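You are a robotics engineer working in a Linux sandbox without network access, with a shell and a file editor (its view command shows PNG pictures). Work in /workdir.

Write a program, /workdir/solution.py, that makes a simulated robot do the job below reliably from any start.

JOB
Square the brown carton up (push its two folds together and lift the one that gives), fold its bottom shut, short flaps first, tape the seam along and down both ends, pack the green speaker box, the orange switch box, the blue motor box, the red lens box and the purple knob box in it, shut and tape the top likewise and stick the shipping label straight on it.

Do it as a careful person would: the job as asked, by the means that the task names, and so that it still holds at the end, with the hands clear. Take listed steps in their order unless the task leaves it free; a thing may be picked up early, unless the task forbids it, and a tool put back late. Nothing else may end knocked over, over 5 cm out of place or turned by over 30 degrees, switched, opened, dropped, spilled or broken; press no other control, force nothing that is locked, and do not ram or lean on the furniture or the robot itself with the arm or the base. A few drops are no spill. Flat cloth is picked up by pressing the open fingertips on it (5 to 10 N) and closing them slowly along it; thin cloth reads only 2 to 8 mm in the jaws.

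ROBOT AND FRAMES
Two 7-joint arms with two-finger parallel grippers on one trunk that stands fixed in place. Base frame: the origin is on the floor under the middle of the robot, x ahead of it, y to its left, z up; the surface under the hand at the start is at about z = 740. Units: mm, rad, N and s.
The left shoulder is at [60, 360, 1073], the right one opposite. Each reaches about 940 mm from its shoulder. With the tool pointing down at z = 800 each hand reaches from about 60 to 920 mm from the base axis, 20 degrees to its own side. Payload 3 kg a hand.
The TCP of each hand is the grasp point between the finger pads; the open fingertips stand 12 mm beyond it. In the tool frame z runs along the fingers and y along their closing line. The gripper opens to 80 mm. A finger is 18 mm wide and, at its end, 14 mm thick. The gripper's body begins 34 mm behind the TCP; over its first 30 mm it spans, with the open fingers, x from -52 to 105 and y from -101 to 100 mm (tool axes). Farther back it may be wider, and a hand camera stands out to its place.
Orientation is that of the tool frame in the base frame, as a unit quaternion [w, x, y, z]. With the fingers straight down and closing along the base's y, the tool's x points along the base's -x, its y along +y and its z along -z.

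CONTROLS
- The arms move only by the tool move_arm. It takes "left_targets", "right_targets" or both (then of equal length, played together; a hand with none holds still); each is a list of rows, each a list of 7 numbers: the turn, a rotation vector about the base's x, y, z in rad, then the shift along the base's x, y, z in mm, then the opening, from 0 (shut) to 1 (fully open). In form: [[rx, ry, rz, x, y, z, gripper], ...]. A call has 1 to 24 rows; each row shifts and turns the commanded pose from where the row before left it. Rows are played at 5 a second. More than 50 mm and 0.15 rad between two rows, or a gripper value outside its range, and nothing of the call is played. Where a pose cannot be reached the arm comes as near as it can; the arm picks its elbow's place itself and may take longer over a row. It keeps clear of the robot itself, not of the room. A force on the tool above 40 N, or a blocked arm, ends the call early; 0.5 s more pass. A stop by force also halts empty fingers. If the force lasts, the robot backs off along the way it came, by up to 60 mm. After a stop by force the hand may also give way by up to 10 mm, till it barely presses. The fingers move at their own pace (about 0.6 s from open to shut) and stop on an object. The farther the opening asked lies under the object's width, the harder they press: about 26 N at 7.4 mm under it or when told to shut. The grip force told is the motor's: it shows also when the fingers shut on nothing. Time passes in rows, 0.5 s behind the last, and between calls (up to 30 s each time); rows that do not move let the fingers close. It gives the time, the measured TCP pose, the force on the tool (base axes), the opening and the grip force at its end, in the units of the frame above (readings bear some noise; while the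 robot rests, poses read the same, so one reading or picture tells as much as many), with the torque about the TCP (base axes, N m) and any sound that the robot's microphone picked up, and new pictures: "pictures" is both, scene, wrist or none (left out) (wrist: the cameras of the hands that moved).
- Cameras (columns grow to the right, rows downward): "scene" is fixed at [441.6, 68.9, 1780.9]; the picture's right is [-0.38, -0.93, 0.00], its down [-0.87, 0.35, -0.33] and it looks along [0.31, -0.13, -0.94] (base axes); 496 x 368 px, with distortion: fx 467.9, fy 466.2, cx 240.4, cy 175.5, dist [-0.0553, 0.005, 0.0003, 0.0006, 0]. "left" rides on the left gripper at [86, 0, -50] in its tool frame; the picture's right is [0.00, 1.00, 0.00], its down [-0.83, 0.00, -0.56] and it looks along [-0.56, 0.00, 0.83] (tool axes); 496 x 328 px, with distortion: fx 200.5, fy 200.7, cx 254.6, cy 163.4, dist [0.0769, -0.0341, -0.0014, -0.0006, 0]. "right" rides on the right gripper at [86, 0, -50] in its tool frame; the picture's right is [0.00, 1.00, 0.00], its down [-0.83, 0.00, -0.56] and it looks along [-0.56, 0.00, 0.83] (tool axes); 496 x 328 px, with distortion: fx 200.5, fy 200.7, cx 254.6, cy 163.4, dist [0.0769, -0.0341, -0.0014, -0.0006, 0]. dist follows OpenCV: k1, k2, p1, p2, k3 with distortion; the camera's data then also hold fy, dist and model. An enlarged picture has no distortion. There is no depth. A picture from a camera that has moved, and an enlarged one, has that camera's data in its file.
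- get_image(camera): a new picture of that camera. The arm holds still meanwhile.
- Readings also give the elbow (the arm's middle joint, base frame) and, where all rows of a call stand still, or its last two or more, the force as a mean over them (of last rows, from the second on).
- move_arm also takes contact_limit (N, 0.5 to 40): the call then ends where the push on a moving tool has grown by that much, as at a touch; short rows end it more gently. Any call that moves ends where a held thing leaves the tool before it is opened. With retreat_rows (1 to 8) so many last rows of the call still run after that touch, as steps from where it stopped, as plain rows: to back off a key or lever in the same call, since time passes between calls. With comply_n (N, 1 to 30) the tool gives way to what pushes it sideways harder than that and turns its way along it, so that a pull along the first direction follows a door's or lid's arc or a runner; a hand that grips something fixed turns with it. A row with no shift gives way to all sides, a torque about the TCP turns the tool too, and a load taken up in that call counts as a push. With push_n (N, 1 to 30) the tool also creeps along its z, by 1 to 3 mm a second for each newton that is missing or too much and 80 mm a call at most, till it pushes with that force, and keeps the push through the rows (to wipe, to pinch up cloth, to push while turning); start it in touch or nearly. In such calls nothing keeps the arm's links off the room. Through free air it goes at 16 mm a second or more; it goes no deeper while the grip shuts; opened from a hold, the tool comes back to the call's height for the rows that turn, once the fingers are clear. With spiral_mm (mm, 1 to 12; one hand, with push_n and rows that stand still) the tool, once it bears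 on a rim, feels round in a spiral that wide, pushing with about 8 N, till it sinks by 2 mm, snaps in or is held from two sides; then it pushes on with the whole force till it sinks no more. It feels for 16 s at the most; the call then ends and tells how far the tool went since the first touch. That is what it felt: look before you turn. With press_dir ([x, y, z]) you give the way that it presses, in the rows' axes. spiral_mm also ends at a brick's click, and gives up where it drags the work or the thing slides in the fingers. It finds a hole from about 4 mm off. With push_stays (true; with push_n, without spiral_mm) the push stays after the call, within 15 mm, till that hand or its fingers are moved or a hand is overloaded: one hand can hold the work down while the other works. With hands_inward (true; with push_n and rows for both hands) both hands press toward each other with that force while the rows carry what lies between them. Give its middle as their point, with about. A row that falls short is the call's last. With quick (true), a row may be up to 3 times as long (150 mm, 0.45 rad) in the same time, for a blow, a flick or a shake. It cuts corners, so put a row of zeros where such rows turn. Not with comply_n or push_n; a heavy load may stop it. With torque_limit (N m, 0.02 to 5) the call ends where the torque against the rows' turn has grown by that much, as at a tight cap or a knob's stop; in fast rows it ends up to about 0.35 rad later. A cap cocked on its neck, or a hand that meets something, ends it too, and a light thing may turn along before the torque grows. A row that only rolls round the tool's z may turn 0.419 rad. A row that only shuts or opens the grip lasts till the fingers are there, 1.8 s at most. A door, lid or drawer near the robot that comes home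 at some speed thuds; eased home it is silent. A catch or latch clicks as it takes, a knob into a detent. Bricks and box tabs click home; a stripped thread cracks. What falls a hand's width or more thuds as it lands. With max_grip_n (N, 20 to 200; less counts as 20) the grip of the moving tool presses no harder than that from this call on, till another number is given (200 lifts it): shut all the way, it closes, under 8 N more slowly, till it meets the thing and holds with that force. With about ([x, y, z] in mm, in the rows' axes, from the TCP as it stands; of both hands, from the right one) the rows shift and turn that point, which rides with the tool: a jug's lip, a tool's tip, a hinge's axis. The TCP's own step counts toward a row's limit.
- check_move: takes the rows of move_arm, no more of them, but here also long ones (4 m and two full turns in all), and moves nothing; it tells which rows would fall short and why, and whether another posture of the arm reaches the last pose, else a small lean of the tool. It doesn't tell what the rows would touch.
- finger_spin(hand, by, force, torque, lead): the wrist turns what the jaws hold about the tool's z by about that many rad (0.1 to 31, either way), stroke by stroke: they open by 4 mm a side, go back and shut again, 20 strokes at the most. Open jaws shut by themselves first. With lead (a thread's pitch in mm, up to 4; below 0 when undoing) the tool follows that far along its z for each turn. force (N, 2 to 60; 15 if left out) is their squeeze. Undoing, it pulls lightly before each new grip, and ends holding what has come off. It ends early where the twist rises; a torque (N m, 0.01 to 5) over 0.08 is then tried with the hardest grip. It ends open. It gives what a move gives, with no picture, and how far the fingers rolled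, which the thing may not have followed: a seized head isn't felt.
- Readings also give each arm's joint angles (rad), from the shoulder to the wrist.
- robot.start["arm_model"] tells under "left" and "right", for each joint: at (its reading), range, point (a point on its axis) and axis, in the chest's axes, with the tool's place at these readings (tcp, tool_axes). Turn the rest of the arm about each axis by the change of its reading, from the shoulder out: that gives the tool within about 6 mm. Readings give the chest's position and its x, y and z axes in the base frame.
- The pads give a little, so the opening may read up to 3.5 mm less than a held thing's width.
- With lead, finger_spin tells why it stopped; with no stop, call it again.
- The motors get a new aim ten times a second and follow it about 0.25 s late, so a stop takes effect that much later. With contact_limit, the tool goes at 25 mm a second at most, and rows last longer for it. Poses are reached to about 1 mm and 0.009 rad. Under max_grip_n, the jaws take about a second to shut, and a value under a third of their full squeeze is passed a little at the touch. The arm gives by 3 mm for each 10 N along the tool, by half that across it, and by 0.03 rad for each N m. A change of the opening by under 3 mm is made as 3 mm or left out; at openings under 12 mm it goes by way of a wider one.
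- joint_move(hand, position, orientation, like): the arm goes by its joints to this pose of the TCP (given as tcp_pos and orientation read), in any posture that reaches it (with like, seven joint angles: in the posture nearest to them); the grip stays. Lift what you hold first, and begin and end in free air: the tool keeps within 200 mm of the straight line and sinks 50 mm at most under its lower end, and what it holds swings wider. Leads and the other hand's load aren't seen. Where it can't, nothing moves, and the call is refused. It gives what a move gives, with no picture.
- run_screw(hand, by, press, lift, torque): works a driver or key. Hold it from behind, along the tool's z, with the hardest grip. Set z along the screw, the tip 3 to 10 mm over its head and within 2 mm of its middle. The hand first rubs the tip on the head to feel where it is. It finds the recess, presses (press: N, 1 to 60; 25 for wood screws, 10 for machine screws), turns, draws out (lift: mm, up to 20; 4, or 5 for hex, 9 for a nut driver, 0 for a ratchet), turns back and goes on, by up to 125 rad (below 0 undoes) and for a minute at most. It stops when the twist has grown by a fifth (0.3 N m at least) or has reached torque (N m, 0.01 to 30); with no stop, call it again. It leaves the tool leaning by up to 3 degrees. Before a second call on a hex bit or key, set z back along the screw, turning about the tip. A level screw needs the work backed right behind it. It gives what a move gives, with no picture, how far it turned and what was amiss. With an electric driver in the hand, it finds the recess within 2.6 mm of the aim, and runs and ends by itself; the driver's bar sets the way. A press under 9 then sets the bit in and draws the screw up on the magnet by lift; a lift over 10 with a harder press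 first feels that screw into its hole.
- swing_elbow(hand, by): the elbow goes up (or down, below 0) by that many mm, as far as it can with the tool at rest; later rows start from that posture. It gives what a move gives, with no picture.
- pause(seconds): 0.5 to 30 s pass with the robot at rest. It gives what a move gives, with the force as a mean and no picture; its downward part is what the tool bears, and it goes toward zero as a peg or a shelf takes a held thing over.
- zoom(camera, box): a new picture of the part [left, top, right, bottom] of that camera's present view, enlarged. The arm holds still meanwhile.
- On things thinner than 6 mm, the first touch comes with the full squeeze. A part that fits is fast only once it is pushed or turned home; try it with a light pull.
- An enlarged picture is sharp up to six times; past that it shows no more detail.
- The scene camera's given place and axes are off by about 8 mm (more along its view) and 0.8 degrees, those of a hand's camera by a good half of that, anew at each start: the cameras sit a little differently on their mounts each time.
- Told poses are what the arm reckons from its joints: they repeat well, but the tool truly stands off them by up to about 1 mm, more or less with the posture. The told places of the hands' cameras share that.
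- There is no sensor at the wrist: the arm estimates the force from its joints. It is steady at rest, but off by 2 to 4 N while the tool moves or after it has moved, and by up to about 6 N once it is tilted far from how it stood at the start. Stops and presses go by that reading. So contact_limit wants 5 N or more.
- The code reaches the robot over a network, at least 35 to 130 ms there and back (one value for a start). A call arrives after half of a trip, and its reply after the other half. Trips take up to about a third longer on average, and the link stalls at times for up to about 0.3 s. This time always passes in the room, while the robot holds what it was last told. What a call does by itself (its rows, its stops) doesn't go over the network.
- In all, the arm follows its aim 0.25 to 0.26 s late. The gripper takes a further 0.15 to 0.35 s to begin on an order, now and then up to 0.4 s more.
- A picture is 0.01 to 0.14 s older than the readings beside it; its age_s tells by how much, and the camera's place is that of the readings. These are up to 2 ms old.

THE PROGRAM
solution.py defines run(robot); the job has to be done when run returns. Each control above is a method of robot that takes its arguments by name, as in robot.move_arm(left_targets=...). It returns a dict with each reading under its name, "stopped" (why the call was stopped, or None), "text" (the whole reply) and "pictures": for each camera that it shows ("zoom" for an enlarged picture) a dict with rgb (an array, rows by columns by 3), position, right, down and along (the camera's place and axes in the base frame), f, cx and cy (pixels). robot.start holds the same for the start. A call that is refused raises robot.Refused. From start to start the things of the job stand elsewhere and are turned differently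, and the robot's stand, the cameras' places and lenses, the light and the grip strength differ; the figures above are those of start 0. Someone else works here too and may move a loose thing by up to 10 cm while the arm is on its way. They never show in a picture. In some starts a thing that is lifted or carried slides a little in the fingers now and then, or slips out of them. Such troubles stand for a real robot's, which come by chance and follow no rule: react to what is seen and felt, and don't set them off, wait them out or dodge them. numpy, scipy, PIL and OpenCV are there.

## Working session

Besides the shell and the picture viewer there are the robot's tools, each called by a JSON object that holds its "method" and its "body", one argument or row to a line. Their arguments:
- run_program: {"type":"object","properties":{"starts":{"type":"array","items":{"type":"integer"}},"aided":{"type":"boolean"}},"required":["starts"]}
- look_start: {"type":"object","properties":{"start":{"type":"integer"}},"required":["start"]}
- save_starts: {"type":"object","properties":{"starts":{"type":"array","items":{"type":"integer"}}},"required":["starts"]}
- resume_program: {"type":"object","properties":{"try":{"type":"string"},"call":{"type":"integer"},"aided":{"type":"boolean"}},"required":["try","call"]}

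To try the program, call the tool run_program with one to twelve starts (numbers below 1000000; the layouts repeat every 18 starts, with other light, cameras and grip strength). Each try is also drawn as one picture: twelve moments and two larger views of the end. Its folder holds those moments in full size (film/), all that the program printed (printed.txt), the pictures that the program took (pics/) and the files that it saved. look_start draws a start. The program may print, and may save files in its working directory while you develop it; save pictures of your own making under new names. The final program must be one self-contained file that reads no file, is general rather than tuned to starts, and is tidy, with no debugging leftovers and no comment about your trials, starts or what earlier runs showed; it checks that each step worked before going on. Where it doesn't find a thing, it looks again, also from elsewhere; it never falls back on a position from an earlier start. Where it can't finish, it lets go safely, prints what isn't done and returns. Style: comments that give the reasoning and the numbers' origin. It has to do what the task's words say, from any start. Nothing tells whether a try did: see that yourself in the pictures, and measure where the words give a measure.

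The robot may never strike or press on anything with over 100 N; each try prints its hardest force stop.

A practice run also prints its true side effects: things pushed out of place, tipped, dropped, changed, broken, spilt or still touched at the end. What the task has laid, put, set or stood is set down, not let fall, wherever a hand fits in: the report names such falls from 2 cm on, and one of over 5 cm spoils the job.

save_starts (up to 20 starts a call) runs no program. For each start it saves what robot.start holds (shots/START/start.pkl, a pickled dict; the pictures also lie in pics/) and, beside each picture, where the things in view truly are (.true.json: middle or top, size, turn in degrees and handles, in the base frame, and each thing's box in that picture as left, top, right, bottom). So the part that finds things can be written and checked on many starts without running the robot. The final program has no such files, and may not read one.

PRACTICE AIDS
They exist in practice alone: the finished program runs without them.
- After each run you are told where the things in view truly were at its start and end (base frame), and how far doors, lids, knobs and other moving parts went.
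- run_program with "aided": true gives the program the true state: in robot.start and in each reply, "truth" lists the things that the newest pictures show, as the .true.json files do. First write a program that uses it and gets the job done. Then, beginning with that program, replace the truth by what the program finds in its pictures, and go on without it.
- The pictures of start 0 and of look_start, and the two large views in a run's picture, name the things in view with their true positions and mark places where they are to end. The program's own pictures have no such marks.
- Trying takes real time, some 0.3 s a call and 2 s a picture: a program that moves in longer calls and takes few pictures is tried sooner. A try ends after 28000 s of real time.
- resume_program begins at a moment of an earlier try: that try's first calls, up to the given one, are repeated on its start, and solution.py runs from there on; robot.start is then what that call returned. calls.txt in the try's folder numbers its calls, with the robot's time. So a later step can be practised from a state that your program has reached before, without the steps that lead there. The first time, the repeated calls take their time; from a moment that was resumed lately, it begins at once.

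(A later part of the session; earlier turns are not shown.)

{"method": "run_program", "body": {
  "starts": [21,24,26,29,32,33],
  "aided": true
}}

```text
start 21: the program ran to its end; ended at 266 s after 151 calls; force stops 0; side effects: none; picture: runs/066_start21/film.png
truly, at the start (base frame, mm): brown carton middle [660.0, -35.0, 742.0], turned -92.0 degrees; green speaker box middle [651.0, 144.0, 757.0], turned -73.0 degrees; brown carton inside top [615.0, -34.0, 818.0], turned -92.0 degrees; orange switch box middle [777.0, 283.0, 757.0], turned 9.0 degrees; blue motor box middle [630.0, 250.0, 757.0], turned -9.0 degrees; red lens box middle [625.0, 378.0, 757.0], turned -11.0 degrees; purple knob box middle [786.0, 170.0, 757.0], turned -60.0 degrees; shipping label middle [887.0, -343.0, 815.0], turned -88.0 degrees; brown carton back wall middle [656.0, -185.0, 751.0], turned to 178.0 degrees (shut 90.0, open 0.0); brown carton back top flap middle [745.0, -187.0, 751.0], turned to 0.0 degrees (shut 90.0, open 0.0); brown carton back bottom flap middle [567.0, -182.0, 751.0], turned to 0.0 degrees (shut 90.0, open 0.0); brown carton front top flap middle [749.0, -37.0, 742.0], turned to 0.0 degrees (shut 90.0, open 0.0); brown carton left wall middle [661.0, 0.0, 748.0], turned to 2.0 degrees (shut 90.0, open 0.0); brown carton left top flap middle [746.0, -2.0, 748.0], turned to 0.0 degrees (shut 90.0, open 0.0); brown carton front bottom flap middle [571.0, -32.0, 742.0], turned to 0.0 degrees (shut 90.0, open 0.0); brown carton left bottom flap middle [576.0, 3.0, 748.0], turned to 0.0 degrees (shut 90.0, open 0.0)
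truly, at the end (base frame, mm): brown carton middle [665.0, -93.0, 742.0], turned -90.0 degrees; green speaker box middle [785.0, 257.0, 757.0], turned -155.0 degrees; orange switch box middle [816.0, 349.0, 757.0], turned 24.0 degrees; blue motor box middle [725.0, 378.0, 757.0], turned 25.0 degrees; red lens box middle [625.0, 378.0, 757.0], turned -11.0 degrees; purple knob box middle [695.0, 288.0, 757.0], turned -155.0 degrees; shipping label middle [887.0, -343.0, 815.0], turned -88.0 degrees; brown carton back bottom flap middle [577.0, -85.0, 895.0], turned to 0.0 degrees (shut 90.0, open 0.0); brown carton back wall middle [665.0, -86.0, 895.0], turned to 87.5 degrees (shut 90.0, open 0.0); brown carton left bottom flap middle [581.0, 23.0, 819.0], turned to -0.0 degrees (shut 90.0, open 0.0); brown carton right bottom flap middle [579.0, -201.0, 819.0], turned to 0.0 degrees (shut 90.0, open 0.0); brown carton left wall middle [666.0, 22.0, 819.0], turned to 92.5 degrees (shut 90.0, open 0.0); brown carton right wall middle [664.0, -201.0, 819.0], turned to 92.5 degrees (shut 90.0, open 0.0); brown carton back top flap middle [754.0, -87.0, 895.0], turned to 0.0 degrees (shut 90.0, open 0.0); brown carton right top flap middle [749.0, -202.0, 819.0], turned to 0.0 degrees (shut 90.0, open 0.0); brown carton left top flap middle [751.0, 22.0, 819.0], turned to -0.0 degrees (shut 90.0, open 0.0)
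truly, parts that move: brown carton back wall turns from 90 (shut) to 0 (open) degrees: 178 at the start, 45 to 178 on the way, 87.5 at the end; brown carton back top flap turns from 90 (shut) to 0 (open) degrees: 0 at the start, 0 to 0 on the way, 0 at the end; brown carton back bottom flap turns from 90 (shut) to 0 (open) degrees: 0 at the start, 0 to 0 on the way, 0 at the end; brown carton front top flap turns from 90 (shut) to 0 (open) degrees: 0 at the start, 0 to 0.1 on the way, 0.1 at the end; brown carton left wall turns from 90 (shut) to 0 (open) degrees: 2 at the start, 2 to 135 on the way, 92.5 at the end; brown carton left top flap turns from 90 (shut) to 0 (open) degrees: 0 at the start, 0 to 0 on the way, -0 at the end; brown carton front bottom flap turns from 90 (shut) to 0 (open) degrees: 0 at the start, 0 to 0.2 on the way, 0.2 at the end; brown carton left bottom flap turns from 90 (shut) to 0 (open) degrees: 0 at the start, 0 to 0 on the way, -0 at the end
Starting this step again: the blue box has moved
TROUBLE 151 PicklingError("Can't pickle <class '<run_path>.View'>: import of module '<run_path>' failed") []

start 24: the program ran to its end; ended at 321 s after 175 calls; force stops 0; side effects: none; picture: runs/066_start24/film.png
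truly, at the start (base frame, mm): brown carton middle [686.0, -33.0, 742.0], turned -107.0 degrees; green speaker box middle [676.0, 410.0, 757.0], turned 69.0 degrees; brown carton inside top [643.0, -20.0, 818.0], turned -107.0 degrees; orange switch box middle [745.0, 174.0, 757.0], turned 69.0 degrees; blue motor box middle [706.0, 276.0, 757.0], turned -80.0 degrees; red lens box middle [583.0, 169.0, 757.0], turned -10.0 degrees; purple knob box middle [889.0, 310.0, 757.0], turned -69.0 degrees; shipping label middle [870.0, -295.0, 815.0], turned -90.0 degrees; brown carton back bottom flap middle [558.0, -151.0, 751.0], turned to 0.0 degrees (shut 90.0, open 0.0); brown carton back wall middle [643.0, -176.0, 751.0], turned to 178.0 degrees (shut 90.0, open 0.0); brown carton front bottom flap middle [601.0, -7.0, 742.0], turned to 0.0 degrees (shut 90.0, open 0.0); brown carton left bottom flap middle [615.0, 25.0, 748.0], turned to 0.0 degrees (shut 90.0, open 0.0); brown carton back top flap middle [728.0, -202.0, 751.0], turned to 0.0 degrees (shut 90.0, open 0.0); brown carton left wall middle [696.0, 1.0, 748.0], turned to 2.0 degrees (shut 90.0, open 0.0); brown carton front top flap middle [771.0, -58.0, 742.0], turned to 0.0 degrees (shut 90.0, open 0.0); brown carton left top flap middle [777.0, -23.0, 748.0], turned to 0.0 degrees (shut 90.0, open 0.0)
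truly, at the end (base frame, mm): brown carton middle [664.0, -96.0, 742.0], turned -90.0 degrees; green speaker box middle [676.0, 410.0, 757.0], turned 69.0 degrees; orange switch box middle [816.0, 248.0, 757.0], turned 25.0 degrees; blue motor box middle [793.0, 408.0, 757.0], turned -156.0 degrees; red lens box middle [754.0, 318.0, 757.0], turned 25.0 degrees; purple knob box middle [665.0, 309.0, 757.0], turned -155.0 degrees; shipping label middle [870.0, -295.0, 815.0], turned -90.0 degrees; brown carton back bottom flap middle [575.0, -88.0, 895.0], turned to 0.0 degrees (shut 90.0, open 0.0); brown carton back wall middle [664.0, -89.0, 895.0], turned to 87.5 degrees (shut 90.0, open 0.0); brown carton left bottom flap middle [580.0, 20.0, 819.0], turned to 0.0 degrees (shut 90.0, open 0.0); brown carton right bottom flap middle [578.0, -203.0, 819.0], turned to 0.1 degrees (shut 90.0, open 0.0); brown carton right wall middle [663.0, -204.0, 819.0], turned to 92.5 degrees (shut 90.0, open 0.0); brown carton left wall middle [665.0, 20.0, 819.0], turned to 92.5 degrees (shut 90.0, open 0.0); brown carton back top flap middle [753.0, -90.0, 895.0], turned to 0.0 degrees (shut 90.0, open 0.0); brown carton right top flap middle [748.0, -205.0, 819.0], turned to 0.0 degrees (shut 90.0, open 0.0); brown carton left top flap middle [750.0, 19.0, 819.0], turned to 0.0 degrees (shut 90.0, open 0.0)
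truly, parts that move: brown carton back bottom flap turns from 90 (shut) to 0 (open) degrees: 0 at the start, 0 to 0 on the way, 0 at the end; brown carton back wall turns from 90 (shut) to 0 (open) degrees: 178 at the start, 45 to 178 on the way, 87.5 at the end; brown carton front bottom flap turns from 90 (shut) to 0 (open) degrees: 0 at the start, 0 to 0.4 on the way, 0.3 at the end; brown carton left bottom flap turns from 90 (shut) to 0 (open) degrees: 0 at the start, 0 to 0 on the way, 0 at the end; brown carton back top flap turns from 90 (shut) to 0 (open) degrees: 0 at the start, 0 to 0 on the way, 0 at the end; brown carton left wall turns from 90 (shut) to 0 (open) degrees: 2 at the start, 2 to 135 on the way, 92.5 at the end; brown carton front top flap turns from 90 (shut) to 0 (open) degrees: 0 at the start, 0 to 0.2 on the way, 0.2 at the end; brown carton left top flap turns from 90 (shut) to 0 (open) degrees: 0 at the start, 0 to 0 on the way, 0 at the end
TROUBLE 175 PicklingError("Can't pickle <class '<run_path>.View'>: import of module '<run_path>' failed") []

start 26: the program ran to its end; ended at 200 s after 113 calls; force stops 0; side effects: none; picture: runs/066_start26/film.png
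truly, at the start (base frame, mm): brown carton middle [707.0, -70.0, 742.0], turned -105.0 degrees; green speaker box middle [592.0, 164.0, 757.0], turned -125.0 degrees; brown carton inside top [663.0, -58.0, 818.0], turned -105.0 degrees; orange switch box middle [590.0, 340.0, 757.0], turned -126.0 degrees; blue motor box middle [842.0, 260.0, 757.0], turned 50.0 degrees; red lens box middle [718.0, 331.0, 757.0], turned -141.0 degrees; purple knob box middle [795.0, 105.0, 757.0], turned -26.0 degrees; shipping label middle [907.0, -381.0, 815.0], turned -91.0 degrees; brown carton back bottom flap middle [583.0, -192.0, 751.0], turned to 0.0 degrees (shut 90.0, open 0.0); brown carton back wall middle [669.0, -215.0, 751.0], turned to 178.0 degrees (shut 90.0, open 0.0); brown carton front bottom flap middle [621.0, -47.0, 742.0], turned to 0.0 degrees (shut 90.0, open 0.0); brown carton left bottom flap middle [633.0, -14.0, 748.0], turned to 0.0 degrees (shut 90.0, open 0.0); brown carton back top flap middle [754.0, -237.0, 751.0], turned to 0.0 degrees (shut 90.0, open 0.0); brown carton left wall middle [716.0, -36.0, 748.0], turned to 2.0 degrees (shut 90.0, open 0.0); brown carton front top flap middle [793.0, -92.0, 742.0], turned to 0.0 degrees (shut 90.0, open 0.0); brown carton left top flap middle [798.0, -57.0, 748.0], turned to 0.0 degrees (shut 90.0, open 0.0)
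truly, at the end (base frame, mm): brown carton middle [670.0, -91.0, 742.0], turned -90.0 degrees; green speaker box middle [797.0, 379.0, 757.0], turned -155.0 degrees; orange switch box middle [590.0, 340.0, 757.0], turned -126.0 degrees; blue motor box middle [842.0, 260.0, 757.0], turned 50.0 degrees; red lens box middle [677.0, 379.0, 757.0], turned -155.0 degrees; purple knob box middle [698.0, 289.0, 757.0], turned 25.0 degrees; shipping label middle [907.0, -381.0, 815.0], turned -91.0 degrees; brown carton back bottom flap middle [581.0, -83.0, 895.0], turned to 0.0 degrees (shut 90.0, open 0.0); brown carton back wall middle [670.0, -84.0, 895.0], turned to 87.5 degrees (shut 90.0, open 0.0); brown carton right bottom flap middle [584.0, -198.0, 819.0], turned to 0.1 degrees (shut 90.0, open 0.0); brown carton left bottom flap middle [586.0, 25.0, 819.0], turned to -0.0 degrees (shut 90.0, open 0.0); brown carton right wall middle [669.0, -199.0, 819.0], turned to 92.5 degrees (shut 90.0, open 0.0); brown carton left wall middle [671.0, 25.0, 819.0], turned to 92.5 degrees (shut 90.0, open 0.0); brown carton back top flap middle [759.0, -85.0, 895.0], turned to 0.0 degrees (shut 90.0, open 0.0); brown carton right top flap middle [754.0, -200.0, 819.0], turned to 0.0 degrees (shut 90.0, open 0.0); brown carton left top flap middle [756.0, 24.0, 819.0], turned to -0.0 degrees (shut 90.0, open 0.0)
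truly, parts that move: brown carton back bottom flap turns from 90 (shut) to 0 (open) degrees: 0 at the start, 0 to 0 on the way, 0 at the end; brown carton back wall turns from 90 (shut) to 0 (open) degrees: 178 at the start, 45 to 178 on the way, 87.5 at the end; brown carton front bottom flap turns from 90 (shut) to 0 (open) degrees: 0 at the start, 0 to 0.2 on the way, 0.2 at the end; brown carton left bottom flap turns from 90 (shut) to 0 (open) degrees: 0 at the start, 0 to 0 on the way, -0 at the end; brown carton back top flap turns from 90 (shut) to 0 (open) degrees: 0 at the start, 0 to 0 on the way, 0 at the end; brown carton left wall turns from 90 (shut) to 0 (open) degrees: 2 at the start, 2 to 135 on the way, 92.5 at the end; brown carton front top flap turns from 90 (shut) to 0 (open) degrees: 0 at the start, 0 to 0.3 on the way, 0.3 at the end; brown carton left top flap turns from 90 (shut) to 0 (open) degrees: 0 at the start, 0 to 0 on the way, -0 at the end
TROUBLE 113 PicklingError("Can't pickle <class '<run_path>.View'>: import of module '<run_path>' failed") []

start 29: the program ran to its end; ended at 247 s after 138 calls; force stops 0; side effects: none; picture: runs/066_start29/film.png
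truly, at the start (base frame, mm): brown carton middle [671.0, -11.0, 742.0], turned -84.0 degrees; green speaker box middle [598.0, 265.0, 757.0], turned 11.0 degrees; brown carton inside top [627.0, -16.0, 818.0], turned -84.0 degrees; orange switch box middle [605.0, 402.0, 757.0], turned -121.0 degrees; blue motor box middle [729.0, 189.0, 757.0], turned 13.0 degrees; red lens box middle [740.0, 351.0, 757.0], turned 83.0 degrees; purple knob box middle [822.0, 241.0, 757.0], turned -89.0 degrees; shipping label middle [904.0, -318.0, 815.0], turned -104.0 degrees; brown carton back bottom flap middle [598.0, -170.0, 751.0], turned to 0.0 degrees (shut 90.0, open 0.0); brown carton back wall middle [687.0, -160.0, 751.0], turned to 178.0 degrees (shut 90.0, open 0.0); brown carton front bottom flap middle [583.0, -20.0, 742.0], turned to 0.0 degrees (shut 90.0, open 0.0); brown carton left bottom flap middle [583.0, 15.0, 748.0], turned to 0.0 degrees (shut 90.0, open 0.0); brown carton left wall middle [668.0, 24.0, 748.0], turned to 2.0 degrees (shut 90.0, open 0.0); brown carton back top flap middle [775.0, -151.0, 751.0], turned to 0.0 degrees (shut 90.0, open 0.0); brown carton front top flap middle [760.0, -2.0, 742.0], turned to 0.0 degrees (shut 90.0, open 0.0); brown carton left top flap middle [752.0, 32.0, 748.0], turned to 0.0 degrees (shut 90.0, open 0.0)
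truly, at the end (base frame, mm): brown carton middle [667.0, -90.0, 742.0], turned -91.0 degrees; green speaker box middle [784.0, 312.0, 757.0], turned 24.0 degrees; orange switch box middle [605.0, 402.0, 757.0], turned -121.0 degrees; blue motor box middle [815.0, 402.0, 757.0], turned 25.0 degrees; red lens box middle [716.0, 402.0, 757.0], turned 25.0 degrees; purple knob box middle [686.0, 312.0, 757.0], turned -155.0 degrees; shipping label middle [904.0, -318.0, 815.0], turned -104.0 degrees; brown carton back bottom flap middle [578.0, -82.0, 895.0], turned to 0.0 degrees (shut 90.0, open 0.0); brown carton back wall middle [667.0, -83.0, 895.0], turned to 87.5 degrees (shut 90.0, open 0.0); brown carton left bottom flap middle [583.0, 27.0, 819.0], turned to -0.0 degrees (shut 90.0, open 0.0); brown carton right bottom flap middle [581.0, -197.0, 819.0], turned to 0.0 degrees (shut 90.0, open 0.0); brown carton right wall middle [665.0, -198.0, 819.0], turned to 92.5 degrees (shut 90.0, open 0.0); brown carton left wall middle [668.0, 26.0, 819.0], turned to 92.5 degrees (shut 90.0, open 0.0); brown carton back top flap middle [756.0, -84.0, 895.0], turned to 0.0 degrees (shut 90.0, open 0.0); brown carton right top flap middle [750.0, -199.0, 819.0], turned to 0.0 degrees (shut 90.0, open 0.0); brown carton left top flap middle [753.0, 25.0, 819.0], turned to -0.0 degrees (shut 90.0, open 0.0)
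truly, parts that move: brown carton back bottom flap turns from 90 (shut) to 0 (open) degrees: 0 at the start, 0 to 0 on the way, 0 at the end; brown carton back wall turns from 90 (shut) to 0 (open) degrees: 178 at the start, 45 to 178 on the way, 87.5 at the end; brown carton front bottom flap turns from 90 (shut) to 0 (open) degrees: 0 at the start, 0 to 0.2 on the way, 0.2 at the end; brown carton left bottom flap turns from 90 (shut) to 0 (open) degrees: 0 at the start, 0 to 0 on the way, -0 at the end; brown carton left wall turns from 90 (shut) to 0 (open) degrees: 2 at the start, 2 to 135 on the way, 92.5 at the end; brown carton back top flap turns from 90 (shut) to 0 (open) degrees: 0 at the start, 0 to 0 on the way, 0 at the end; brown carton front top flap turns from 90 (shut) to 0 (open) degrees: 0 at the start, 0 to 0.1 on the way, 0.1 at the end; brown carton left top flap turns from 90 (shut) to 0 (open) degrees: 0 at the start, 0 to 0 on the way, -0 at the end
TROUBLE 138 PicklingError("Can't pickle <class '<run_path>.View'>: import of module '<run_path>' failed") []

start 32: the program ran to its end; ended at 37 s after 33 calls; force stops 0; side effects: none; picture: runs/066_start32/film.png
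truly, at the start (base frame, mm): brown carton middle [701.0, -19.0, 742.0], turned -104.0 degrees; green speaker box middle [806.0, 150.0, 757.0], turned -12.0 degrees; brown carton inside top [658.0, -8.0, 818.0], turned -104.0 degrees; orange switch box middle [634.0, 316.0, 757.0], turned -6.0 degrees; blue motor box middle [706.0, 162.0, 757.0], turned 3.0 degrees; red lens box middle [720.0, 312.0, 757.0], turned -85.0 degrees; purple knob box middle [809.0, 262.0, 757.0], turned 82.0 degrees; shipping label middle [870.0, -295.0, 815.0], turned -90.0 degrees; brown carton back wall middle [664.0, -164.0, 751.0], turned to 178.0 degrees (shut 90.0, open 0.0); brown carton back bottom flap middle [578.0, -142.0, 751.0], turned to 0.0 degrees (shut 90.0, open 0.0); brown carton back top flap middle [750.0, -186.0, 751.0], turned to 0.0 degrees (shut 90.0, open 0.0); red tape gun middle [674.0, -456.0, 769.0], turned 10.0 degrees; label feeder middle [896.0, -295.0, 777.0], turned -90.0 degrees; brown carton left bottom flap middle [628.0, 36.0, 748.0], turned to 0.0 degrees (shut 90.0, open 0.0); brown carton front bottom flap middle [615.0, 3.0, 742.0], turned to 0.0 degrees (shut 90.0, open 0.0); brown carton front top flap middle [788.0, -41.0, 742.0], turned to 0.0 degrees (shut 90.0, open 0.0)
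truly, at the end (base frame, mm): brown carton middle [701.0, -19.0, 742.0], turned -104.0 degrees; green speaker box middle [806.0, 150.0, 757.0], turned -12.0 degrees; brown carton inside top [658.0, -8.0, 818.0], turned -104.0 degrees; orange switch box middle [634.0, 316.0, 757.0], turned -6.0 degrees; blue motor box middle [706.0, 162.0, 757.0], turned 3.0 degrees; red lens box middle [720.0, 312.0, 757.0], turned -85.0 degrees; purple knob box middle [809.0, 262.0, 757.0], turned 82.0 degrees; shipping label middle [870.0, -295.0, 815.0], turned -90.0 degrees; brown carton back top flap middle [750.0, -186.0, 751.0], turned to 0.0 degrees (shut 90.0, open 0.0); brown carton back wall middle [664.0, -164.0, 751.0], turned to 178.0 degrees (shut 90.0, open 0.0); brown carton front top flap middle [788.0, -41.0, 742.0], turned to 0.0 degrees (shut 90.0, open 0.0); brown carton back bottom flap middle [578.0, -142.0, 751.0], turned to 0.0 degrees (shut 90.0, open 0.0); brown carton left top flap middle [792.0, -6.0, 748.0], turned to 0.0 degrees (shut 90.0, open 0.0); label feeder middle [896.0, -295.0, 777.0], turned -90.0 degrees; brown carton left wall middle [710.0, 15.0, 748.0], turned to 2.0 degrees (shut 90.0, open 0.0); leaflet middle [981.0, 0.0, 873.0], turned -90.0 degrees
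truly, parts that move: brown carton back wall turns from 90 (shut) to 0 (open) degrees: 178 at the start, 178 to 178 on the way, 178 at the end; brown carton back bottom flap turns from 90 (shut) to 0 (open) degrees: 0 at the start, 0 to 0 on the way, 0 at the end; brown carton back top flap turns from 90 (shut) to 0 (open) degrees: 0 at the start, 0 to 0 on the way, 0 at the end; brown carton left bottom flap turns from 90 (shut) to 0 (open) degrees: 0 at the start, 0 to 0 on the way, 0 at the end; brown carton front bottom flap turns from 90 (shut) to 0 (open) degrees: 0 at the start, 0 to 0 on the way, 0 at the end; brown carton front top flap turns from 90 (shut) to 0 (open) degrees: 0 at the start, 0 to 0 on the way, 0 at the end; brown carton left wall turns from 90 (shut) to 0 (open) degrees: 2 at the start, 2 to 2 on the way, 2 at the end; brown carton left top flap turns from 90 (shut) to 0 (open) degrees: 0 at the start, 0 to 0 on the way, 0 at the end
TROUBLE 33 Trouble('the purple box is not to be seen') [('survey', 1427), ('find', 1424), ('search', 473)]

start 33: the program ran to its end; ended at 255 s after 145 calls; force stops 0; side effects: none; picture: runs/066_start33/film.png
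truly, at the start (base frame, mm): brown carton middle [707.0, -33.0, 742.0], turned -87.0 degrees; green speaker box middle [571.0, 127.0, 757.0], turned -59.0 degrees; brown carton inside top [663.0, -35.0, 818.0], turned -87.0 degrees; orange switch box middle [598.0, 234.0, 757.0], turned 136.0 degrees; blue motor box middle [774.0, 277.0, 757.0], turned 24.0 degrees; red lens box middle [708.0, 387.0, 757.0], turned -73.0 degrees; purple knob box middle [766.0, 157.0, 757.0], turned 139.0 degrees; shipping label middle [915.0, -356.0, 815.0], turned -108.0 degrees; brown carton back bottom flap middle [626.0, -187.0, 751.0], turned to 0.0 degrees (shut 90.0, open 0.0); brown carton back wall middle [715.0, -183.0, 751.0], turned to 178.0 degrees (shut 90.0, open 0.0); brown carton back top flap middle [804.0, -178.0, 751.0], turned to 0.0 degrees (shut 90.0, open 0.0); brown carton front bottom flap middle [619.0, -37.0, 742.0], turned to 0.0 degrees (shut 90.0, open 0.0); brown carton left bottom flap middle [621.0, -2.0, 748.0], turned to 0.0 degrees (shut 90.0, open 0.0); brown carton left wall middle [706.0, 2.0, 748.0], turned to 2.0 degrees (shut 90.0, open 0.0); brown carton front top flap middle [796.0, -28.0, 742.0], turned to 0.0 degrees (shut 90.0, open 0.0); brown carton left top flap middle [790.0, 6.0, 748.0], turned to 0.0 degrees (shut 90.0, open 0.0)
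truly, at the end (base frame, mm): brown carton middle [671.0, -93.0, 742.0], turned -90.0 degrees; green speaker box middle [816.0, 255.0, 757.0], turned 25.0 degrees; orange switch box middle [627.0, 316.0, 757.0], turned -155.0 degrees; blue motor box middle [818.0, 385.0, 757.0], turned 25.0 degrees; red lens box middle [708.0, 387.0, 757.0], turned -73.0 degrees; purple knob box middle [727.0, 284.0, 757.0], turned -155.0 degrees; shipping label middle [915.0, -356.0, 815.0], turned -108.0 degrees; brown carton back bottom flap middle [583.0, -86.0, 895.0], turned to 0.0 degrees (shut 90.0, open 0.0); brown carton back wall middle [671.0, -87.0, 895.0], turned to 87.5 degrees (shut 90.0, open 0.0); brown carton left bottom flap middle [587.0, 22.0, 819.0], turned to 0.0 degrees (shut 90.0, open 0.0); brown carton right bottom flap middle [586.0, -201.0, 819.0], turned to 0.0 degrees (shut 90.0, open 0.0); brown carton left wall middle [672.0, 22.0, 819.0], turned to 92.5 degrees (shut 90.0, open 0.0); brown carton right wall middle [671.0, -202.0, 819.0], turned to 92.5 degrees (shut 90.0, open 0.0); brown carton back top flap middle [760.0, -87.0, 895.0], turned to 0.0 degrees (shut 90.0, open 0.0); brown carton right top flap middle [756.0, -202.0, 819.0], turned to 0.0 degrees (shut 90.0, open 0.0); brown carton left top flap middle [757.0, 21.0, 819.0], turned to 0.0 degrees (shut 90.0, open 0.0)
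truly, parts that move: brown carton back bottom flap turns from 90 (shut) to 0 (open) degrees: 0 at the start, 0 to 0 on the way, 0 at the end; brown carton back wall turns from 90 (shut) to 0 (open) degrees: 178 at the start, 45 to 178 on the way, 87.5 at the end; brown carton back top flap turns from 90 (shut) to 0 (open) degrees: 0 at the start, 0 to 0 on the way, 0 at the end; brown carton front bottom flap turns from 90 (shut) to 0 (open) degrees: 0 at the start, 0 to 0.2 on the way, 0.2 at the end; brown carton left bottom flap turns from 90 (shut) to 0 (open) degrees: 0 at the start, 0 to 0 on the way, 0 at the end; brown carton left wall turns from 90 (shut) to 0 (open) degrees: 2 at the start, 2 to 135 on the way, 92.5 at the end; brown carton front top flap turns from 90 (shut) to 0 (open) degrees: 0 at the start, 0 to 0.1 on the way, 0.1 at the end; brown carton left top flap turns from 90 (shut) to 0 (open) degrees: 0 at the start, 0 to 0 on the way, 0 at the end
TROUBLE 145 PicklingError("Can't pickle <class '<run_path>.View'>: import of module '<run_path>' failed") []
```

```bash
cd /workdir; ls; wc -l src/*.py dev/*.py; cat dev/b.sh; cat dev/dbg.py; ls runs | tail -20
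```

```text
__pycache__
dev
pics
runs
shots
solution.py
src
start0
tmp
   238 src/a_core.py
   236 src/b_eyes.py
   318 src/c_carton.py
   303 src/d_tape.py
   209 src/e_boxes.py
    81 src/f_label.py
   400 src/g_job.py
   112 dev/dbg.py
    17 dev/e1.py
    18 dev/e10.py
    25 dev/e11.py
    20 dev/e12.py
    20 dev/e13.py
    32 dev/e14.py
    20 dev/e15.py
    23 dev/e16.py
    18 dev/e17.py
    21 dev/e18.py
    14 dev/e19.py
    18 dev/e2.py
    12 dev/e20.py
    15 dev/e21.py
    31 dev/e22.py
    16 dev/e23.py
    21 dev/e24.py
    29 dev/e25.py
    29 dev/e26.py
    34 dev/e27.py
    13 dev/e28.py
     5 dev/e29.py
    50 dev/e3.py
    12 dev/e30.py
     8 dev/e31.py
     8 dev/e32.py
    11 dev/e33.py
    16 dev/e4.py
    18 dev/e5.py
    11 dev/e6.py
    19 dev/e7.py
    45 dev/e8.py
    54 dev/e9.py
    44 dev/kin.py
   114 dev/lib0.py
    73 dev/mock.py
    39 dev/plan.py
    60 dev/x.py
  2930 total
#!/bin/bash
# b.sh "args of drive" -> dev build of solution.py
cd /workdir; printf '\n\ndef run(robot):\n    drive(robot, %s)\n' "$1" > tmp/run.py
dev/mk.sh src/a_core.py src/b_eyes.py src/c_carton.py src/d_tape.py src/e_boxes.py src/f_label.py src/g_job.py dev/dbg.py ${2} tmp/run.py


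# ---- dev only
import pickle, os, traceback
np.set_printoptions(precision=1, suppress=True, linewidth=200)
EYES = []; TRUTH = {}; SHOTS = []; CALLS = [0]; VERBOSE = False
import builtins
def print(*a, **k):
    with open('log.txt', 'a') as f: builtins.print(*a, file=f, **k)
    if not str(a[0])[:1].isdigit() and not str(a[0]).startswith(('== step', 'survey', '   ')): builtins.print(' '.join(map(str, a))[:170].replace('a move was cut short ', ''))
_note = Arms.note
def note(self, reply):
    CALLS[0] += 1
    for t in reply.get('truth') or []: TRUTH[t['name']] = t
    if 'out of reach' in reply['text'] or reply.get('stopped'):
        print('   !', CALLS[0], (reply.get('stopped') or '')[:110], [l[l.find('row'):][:100] for l in reply['text'].split('\n') if 'out of reach' in l])
        for h in HANDS: print('     ', h, vec(*reply[h + '_tcp_pos']), 'F', vec(*reply[h + '_contact_force']), 'T', np.round(reply[h + '_torque'], 2), 'q', *np.round(reply[h + '_joint angles'], 2))
    return _note(self, reply)
Arms.note = note
_init = Arms.__init__
def init(self, robot):
    _init(self, robot)
    for t in robot.start.get('truth') or []: TRUTH[t['name']] = t
    for h in HANDS:
        if robot.start[h + '_finger_force'] > 5: self.grip[h] = 0.0
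Arms.__init__ = init
def angles():
    out = []
    for n, t in TRUTH.items():
        if 'now' in t and ('wall' not in n or 'left' in n): out.append(''.join(w[0] for w in n.replace('brown carton ', '').replace('back', 'Back').split()) + '=%d' % t['now'])
    c = TRUTH.get('brown carton')
    return ' '.join(sorted(out)) + (' | %s %s yaw %s' % (true_centre(), vec(*c['centre'][:2]), c['yaw']) if c else '')
def true_centre():
    a, b = TRUTH.get('brown carton'), TRUTH.get('brown carton back wall')
    return (vec(*a['centre']) + vec(*b['centre'])) / 2 if a and b else None
def peek(arms, cam='scene'):
    return arms.note(arms.robot.get_image(camera=cam))['pictures'][cam]
def peeked(arms):
    if TRUTH and VERBOSE: peek(arms); return angles()
    return ''
def J(arms, h): return np.array2string(np.array(arms.reading[h + '_joint angles']), precision=2)
def proj(pic, P):
    d = np.asarray(P, float) - pic['position']; z = d @ pic['along']; x = d @ pic['right'] / z; y = d @ pic['down'] / z
    k = pic.get('dist', np.zeros(5)); r2 = x * x + y * y; s = 1 + k[0] * r2 + k[1] * r2 * r2
    return np.stack([pic['f'] * x * s + pic['cx'], pic.get('fy', pic['f']) * y * s + pic['cy']], -1)
def zoom(arms, P, size, cam='scene'):
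    pic = peek(arms, cam); c = proj(pic, P); H, W = pic['rgb'].shape[:2]
    hh = size * H / W; l = min(max(c[0] - size / 2, 0), W - size); t = min(max(c[1] - hh / 2, 0), H - hh)
    arms.note(arms.robot.zoom(camera=cam, box=[int(l), int(t), int(l + size), int(t + hh)]))
def say(arms, tag, *more):
    print(CALLS[0], tag, 'L', arms.force('left'), 'R', arms.force('right'), arms.sounds, *more); arms.sounds = ''
def piv(arms):
    if not TRUTH: return ''
    peek(arms, 'right'); g = TRUTH['red tape gun']; M = GUN_HOLD @ arms.axes('right').T
    c = M @ (vec(*g['centre']) - arms.position('right')); h = M @ (vec(*g['handles'][0]) - arms.position('right')); d = c - h
    return 'piv %.1f h %s' % (np.degrees(np.arctan2(d[1], d[0])) - 10.3, h)
def gun_truth():
    g = TRUTH.get('red tape gun'); return g and vec(*g['handles'][0][:2], g['yaw'])
def box_truth(colour):
    for n, t in TRUTH.items():
        if n.startswith(colour) and n.endswith('box'): return vec(*t['centre'], t['yaw'], t['tilt'])
def check(tag, job):
    print(tag, 'label', job.label, TRUTH.get('shipping label', {}).get('centre'), 'gun', job.gun, gun_truth(), 'flat', job.flat, job.boxes)
def lab(arms, cam='scene'):
    if not TRUTH: return ''
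    if cam in HANDS: EYES[0].view(cam)
    elif cam: peek(arms, cam)
    t = TRUTH.get('shipping label'); return t and vec(*t['centre'], t['yaw'], t['tilt'])
_view = Eyes.view
def view(self, hand):
    v = _view(self, hand); SHOTS.append(dict(call=CALLS[0], view=dict(v.__dict__), truth=dict(TRUTH), tool=(self.arms.position(hand), self.arms.axes(hand)), by=[f.name for f in traceback.extract_stack()[-5:-1]])); return v
Eyes.view = view
def note_contrast(c): print(CALLS[0], 'tape', (c * 100).astype(int))
def drive(robot, first=0, last=99, state=None):
    job = Job(robot); states = {}; EYES.append(job.eyes)
    if state:
        old = pickle.load(open('/workdir/runs/%s/states.pkl' % state, 'rb'))[first] if isinstance(state, str) else state
        for k, v in old.items():
            if k == 'errors': job.eyes.errors = v
            elif k == 'calls': CALLS[0] = v
            elif k == 'aim': job.arms.aim = v
            elif k == 'grip': job.arms.grip = v
            elif k == 'carton': job.carton = v and Carton(*v)
            else: setattr(job, k, v)
    try:
        for k, (_, step) in list(enumerate(job.steps()))[first:last]:
            c = job.carton
            states[k] = pickle.loads(pickle.dumps(dict({n: v for n, v in job.__dict__.items() if n not in ('arms', 'eyes')}, errors=job.eyes.errors, calls=CALLS[0],
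                aim=job.arms.aim, grip=job.arms.grip, carton=c and (c.centre, c.seam, c.foot, c.flaps))))
            print('== step', k, 'from call', CALLS[0], 't', job.arms.reading['t']); step()
    except Exception as e:
        print('TROUBLE', CALLS[0], repr(e)[:160], [(f.name, f.lineno) for f in traceback.extract_tb(e.__traceback__)][1:4])
    else: print('DONE', job.flaws, angles(), lab(job.arms, None))
    finally:
        pickle.dump(states, open('states.pkl', 'wb')); pickle.dump(SHOTS, open('views.pkl', 'wb'))
    return job

def true_fallen(g=None):
    g = g or TRUTH.get('red tape gun')
    if not g: return None
    h = vec(*g['handles'][0]); d = vec(*g['centre']) - h; best = None
    P = np.vstack([HANDLE, ROLL, disc(GUN_ROLLER, 12.5, (-26, 26)), block((70, 150), (-40, 30), (-29,))])
    for r in (1, 45, 89, 135, 179, -135, -89, -45):
        def f(v):
            R = gun_frame(*v)
            return np.r_[R @ vec(95, 17.2, 0) - d, np.degrees(np.arccos(np.clip(R[2, 2], -1, 1))) - g['tilt'], wrap(v[0] - g['yaw']) * 0.3, ((P @ R.T)[:, 2].min() + h[2] - TABLE) * 0.2]
        o = least_squares(f, [g['yaw'], 0, r])
        if best is None or o.cost < best.cost: best = o
    return np.r_[h, wrap(best.x)]
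def hang(arms):
    if not TRUTH: return ''
    peek(arms); g = TRUTH['red tape gun']; return vec(*g['centre']) - vec(*g['handles'][0]), g['tilt'], arms.width('right')
063_start13
063_start17
063_start2
063_start4
063_start5
063_start7
063_start9
064_start12
064_start3
064_start7
064_start9
065_start12
065_start17
065_start9
066_start21
066_start24
066_start26
066_start29
066_start32
066_start33
```

```bash
cd /workdir; cat src/a_core.py
```

```text
import itertools

import cv2
import numpy as np
from scipy.ndimage import map_coordinates
from scipy.optimize import least_squares
from scipy.spatial.transform import Rotation

EX, EY, EZ = np.eye(3)
HANDS = ("left", "right")
SIDE = {"left": 1, "right": -1}
SHOULDER = {hand: np.array([60.0, 360.0 * SIDE[hand], 1073.0]) for hand in HANDS}
TABLE = 740.0
HOME_JOINTS = 0.1, 0.2, 0.05, 1.85, 0, 1.1, 0.25


class Trouble(Exception):
    """Something did not go as planned."""


# ---------------------------------------------------------------- geometry

def vec(*values):
    return np.array(values, float)


def level(point, z=0):
    """The point moved plumb to a height."""
    return vec(point[0], point[1], z)


def unit(v):
    return np.asarray(v, float) / np.linalg.norm(v)


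def sind(deg):
    return np.sin(np.radians(deg))


def cosd(deg):
    return np.cos(np.radians(deg))


def heading(deg):
    """Level unit vector, so many degrees to the left of straight ahead."""
    return vec(cosd(deg), sind(deg), 0)


def bearing_of(v):
    return np.degrees(np.arctan2(v[1], v[0]))


def wrap(deg, period=360):
    return (deg + period / 2) % period - period / 2


def turn(axis, deg):
    return Rotation.from_rotvec(unit(axis) * np.radians(deg)).as_matrix()


def tool(along, camera_side):
    """Tool axes with the fingers along one direction and the camera toward another."""
    z = unit(along)
    x = unit(camera_side - z * np.dot(camera_side, z))
    return np.column_stack([x, np.cross(z, x), z])


def upright(camera_side, pitch=0):
    """Fingers down, then swung toward the camera's side by pitch degrees."""
    return tool(-EZ * cosd(pitch) + camera_side * sind(pitch),
                camera_side * cosd(pitch) + EZ * sind(pitch))


def placed(point, axes, part, grip=None):
    """The waypoint that puts a part of the tool (given in tool axes) on a point."""
    return point - axes @ part, axes, grip


def wrist_from_shoulder(hand, point, axes):
    """The wrist lies 207 mm up the tool; the stretched arm takes it about 780 mm from the shoulder."""
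    return point - axes[:, 2] * 207 - SHOULDER[hand]


def within_span(hand, point, axes):
    """The point, drawn level toward the shoulder as far as it takes to leave the arm 30 mm to spare."""
    arm = wrist_from_shoulder(hand, point, axes)
    return point - unit(level(arm)) * max(0, np.linalg.norm(arm[:2]) - np.sqrt(750 ** 2 - arm[2] ** 2))


def both(pose, *stops):
    """Waypoints for both hands from one rule, pose(hand, *stop)."""
    return {hand: [pose(hand, *stop) for stop in stops] for hand in HANDS}


# ---------------------------------------------------------------- the arms

class Arms:
    """Moves both hands through waypoints (position, axes, opening) and keeps the readings."""

    def __init__(self, robot):
        self.robot = robot
        self.reading = robot.start
        self.sounds = ""
        self.aim = {}
        self.grip = {}
        for hand in HANDS:
            self.grip[hand] = min(1.0, self.width(hand) / 80)
            self.aim[hand] = (self.position(hand), self.axes(hand))

    def call(self, control, **arguments):
        try:
            reply = getattr(self.robot, control)(**arguments)
        except self.robot.Refused as refusal:
            raise Trouble("the robot refused: %s" % refusal)
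        return self.note(reply)

    def note(self, reply):
        if "left_tcp_pos" in reply:
            self.reading = reply
        self.sounds += "".join(line for line in reply["text"].split("\n") if line.startswith("heard"))
        return reply

    def position(self, hand):
        return vec(*self.reading[hand + "_tcp_pos"])

    def axes(self, hand):
        w, x, y, z = self.reading[hand + "_orientation"]
        return Rotation.from_quat([x, y, z, w]).as_matrix()

    def force(self, hand):
        return vec(*(self.reading.get(hand + "_mean force") or self.reading[hand + "_contact_force"]))

    def width(self, hand):
        return self.reading[hand + "_grip_width"]

    def holds(self, hand, least):
        """Whether the jaws are shut on something at least that thick."""
        return self.grip[hand] == 0 and self.width(hand) > least

    def move(self, left=None, right=None, step=45, swing=0.14, may_stop=False, **options):
        """Play waypoints, both hands in step. None in a waypoint keeps what was.
        Returns False if a touch or the arm's reach ended the move, where that is allowed."""
        ways = {hand: way for hand, way in zip(HANDS, (left, right)) if way}
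        rows = {hand: [] for hand in ways}
        for k in range(max(map(len, ways.values()))):
            legs = {}
            for hand, way in ways.items():
                point, axes, grip = (tuple(way[k]) + (None,))[:3] if k < len(way) else (None,) * 3
                old_point, old_axes = self.aim[hand]
                point = old_point if point is None else point
                axes = old_axes if axes is None else axes
                if grip is not None:
                    self.grip[hand] = grip
                legs[hand] = np.r_[Rotation.from_matrix(axes @ old_axes.T).as_rotvec(), point - old_point]
                self.aim[hand] = (point, axes)
            count = max(1, *(int(np.ceil(max(np.linalg.norm(leg[:3]) / swing, np.linalg.norm(leg[3:]) / step)))
                             for leg in legs.values()))
            for hand, leg in legs.items():
                rows[hand] += [(leg / count).tolist() + [float(self.grip[hand])]] * count
        for first in range(0, len(rows[hand]), 24):
            targets = {hand + "_targets": rows[hand][first:first + 24] for hand in rows}
            if not self.went_through(self.call("move_arm", pictures="none", **targets, **options), ways, may_stop):
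                return False
        return True

    def went_through(self, reply, hands, may_stop=False):
        if not reply["stopped"] and "out of reach" not in reply["text"]:
            return True
        for hand in hands:
            self.aim[hand] = (self.position(hand), self.axes(hand))
        if not may_stop:
            raise Trouble("a move was cut short (%s)" % (reply["stopped"] or "out of reach"))
        return False

    def one(self, hand, *way, **options):
        return self.move(**{hand: way}, **options)

    def shift(self, hand, by, grip=None, **options):
        return self.one(hand, (self.aim[hand][0] + by, None, grip), **options)

    def set_grip(self, hand, grip):
        self.one(hand, (None, None, grip), (None, None), (None, None))

    def rest(self, seconds=0.5):
        self.call("pause", seconds=seconds)

    def posture(self, hand, point, axes, joints, may_stop=False):
        """Go by the joints into a known posture: the elbow drifts in straight moves.
        A great change that is refused, as the hand would dip on the way, is made in thirds."""
        x, y, z, w = Rotation.from_matrix(axes).as_quat().tolist()
        first = vec(*self.reading[hand + "_joint angles"])
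        for parts in ((1,), (0.33, 0.67, 1)):
            try:
                for part in parts:
                    reply = self.robot.joint_move(hand=hand, position=point.tolist(), orientation=[w, x, y, z],
                                                  like=(first + (joints - first) * part).tolist())
                    self.aim[hand] = (point, axes)
                    if not self.went_through(self.note(reply), [hand], may_stop):
                        return False
                return True
            except self.robot.Refused as refusal:
                say(self, 'refused', hand, first, point, str(refusal)[:60])
        if not may_stop:
            raise Trouble("the %s arm finds no way" % hand)
        return False

    def rise(self, hand, height, grip=None):
        """Go up to a height, if the hand is not above it already."""
        point, axes = self.aim[hand]
        if point[2] < height - 1:
            self.one(hand, (within_span(hand, level(point, height), axes), axes), may_stop=True)
        if grip not in (None, self.grip[hand]):
            self.one(hand, (None, None, grip))

    def home(self, *hands):
        """Raise the hands, unwind their wrists and bring them to the robot's sides, elbows up."""
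        for hand in hands:
            self.rise(hand, 1000)
            point, axes = self.aim[hand]
            place = vec(670, 300 * SIDE[hand], 1060)
            roll = np.degrees(self.reading[hand + "_joint angles"][6] - HOME_JOINTS[6]) * SIDE[hand]
            self.one(hand, *[(point + (place - point) * part, axes @ turn(EZ, roll * part)) for part in (0.33, 0.67, 1)],
                     (place, upright(-EX)), may_stop=True)
            self.posture(hand, place, upright(-EX), HOME_JOINTS, may_stop=True)

    def draw_back(self):
        """Set down what is held, take the hands out along their fingers and bring them home."""
        for hand in HANDS:
            if self.holds(hand, 15):
                self.one(hand, (level(self.aim[hand][0], TABLE + 30), None), step=10, contact_limit=10, may_stop=True)
            if self.holds(hand, 1.5):
                self.set_grip(hand, min(1.0, (self.width(hand) + 16) / 80))
            if self.aim[hand][0][2] < 1000:
                self.shift(hand, self.aim[hand][1][:, 2] * -50 + EZ * 10, step=12, may_stop=True)
        for hand in HANDS:
            self.rise(hand, 1000)
        # The hand that is further over on its own side makes way for the other.
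        self.home(*sorted(HANDS, key=lambda hand: -SIDE[hand] * self.aim[hand][0][1]))
```

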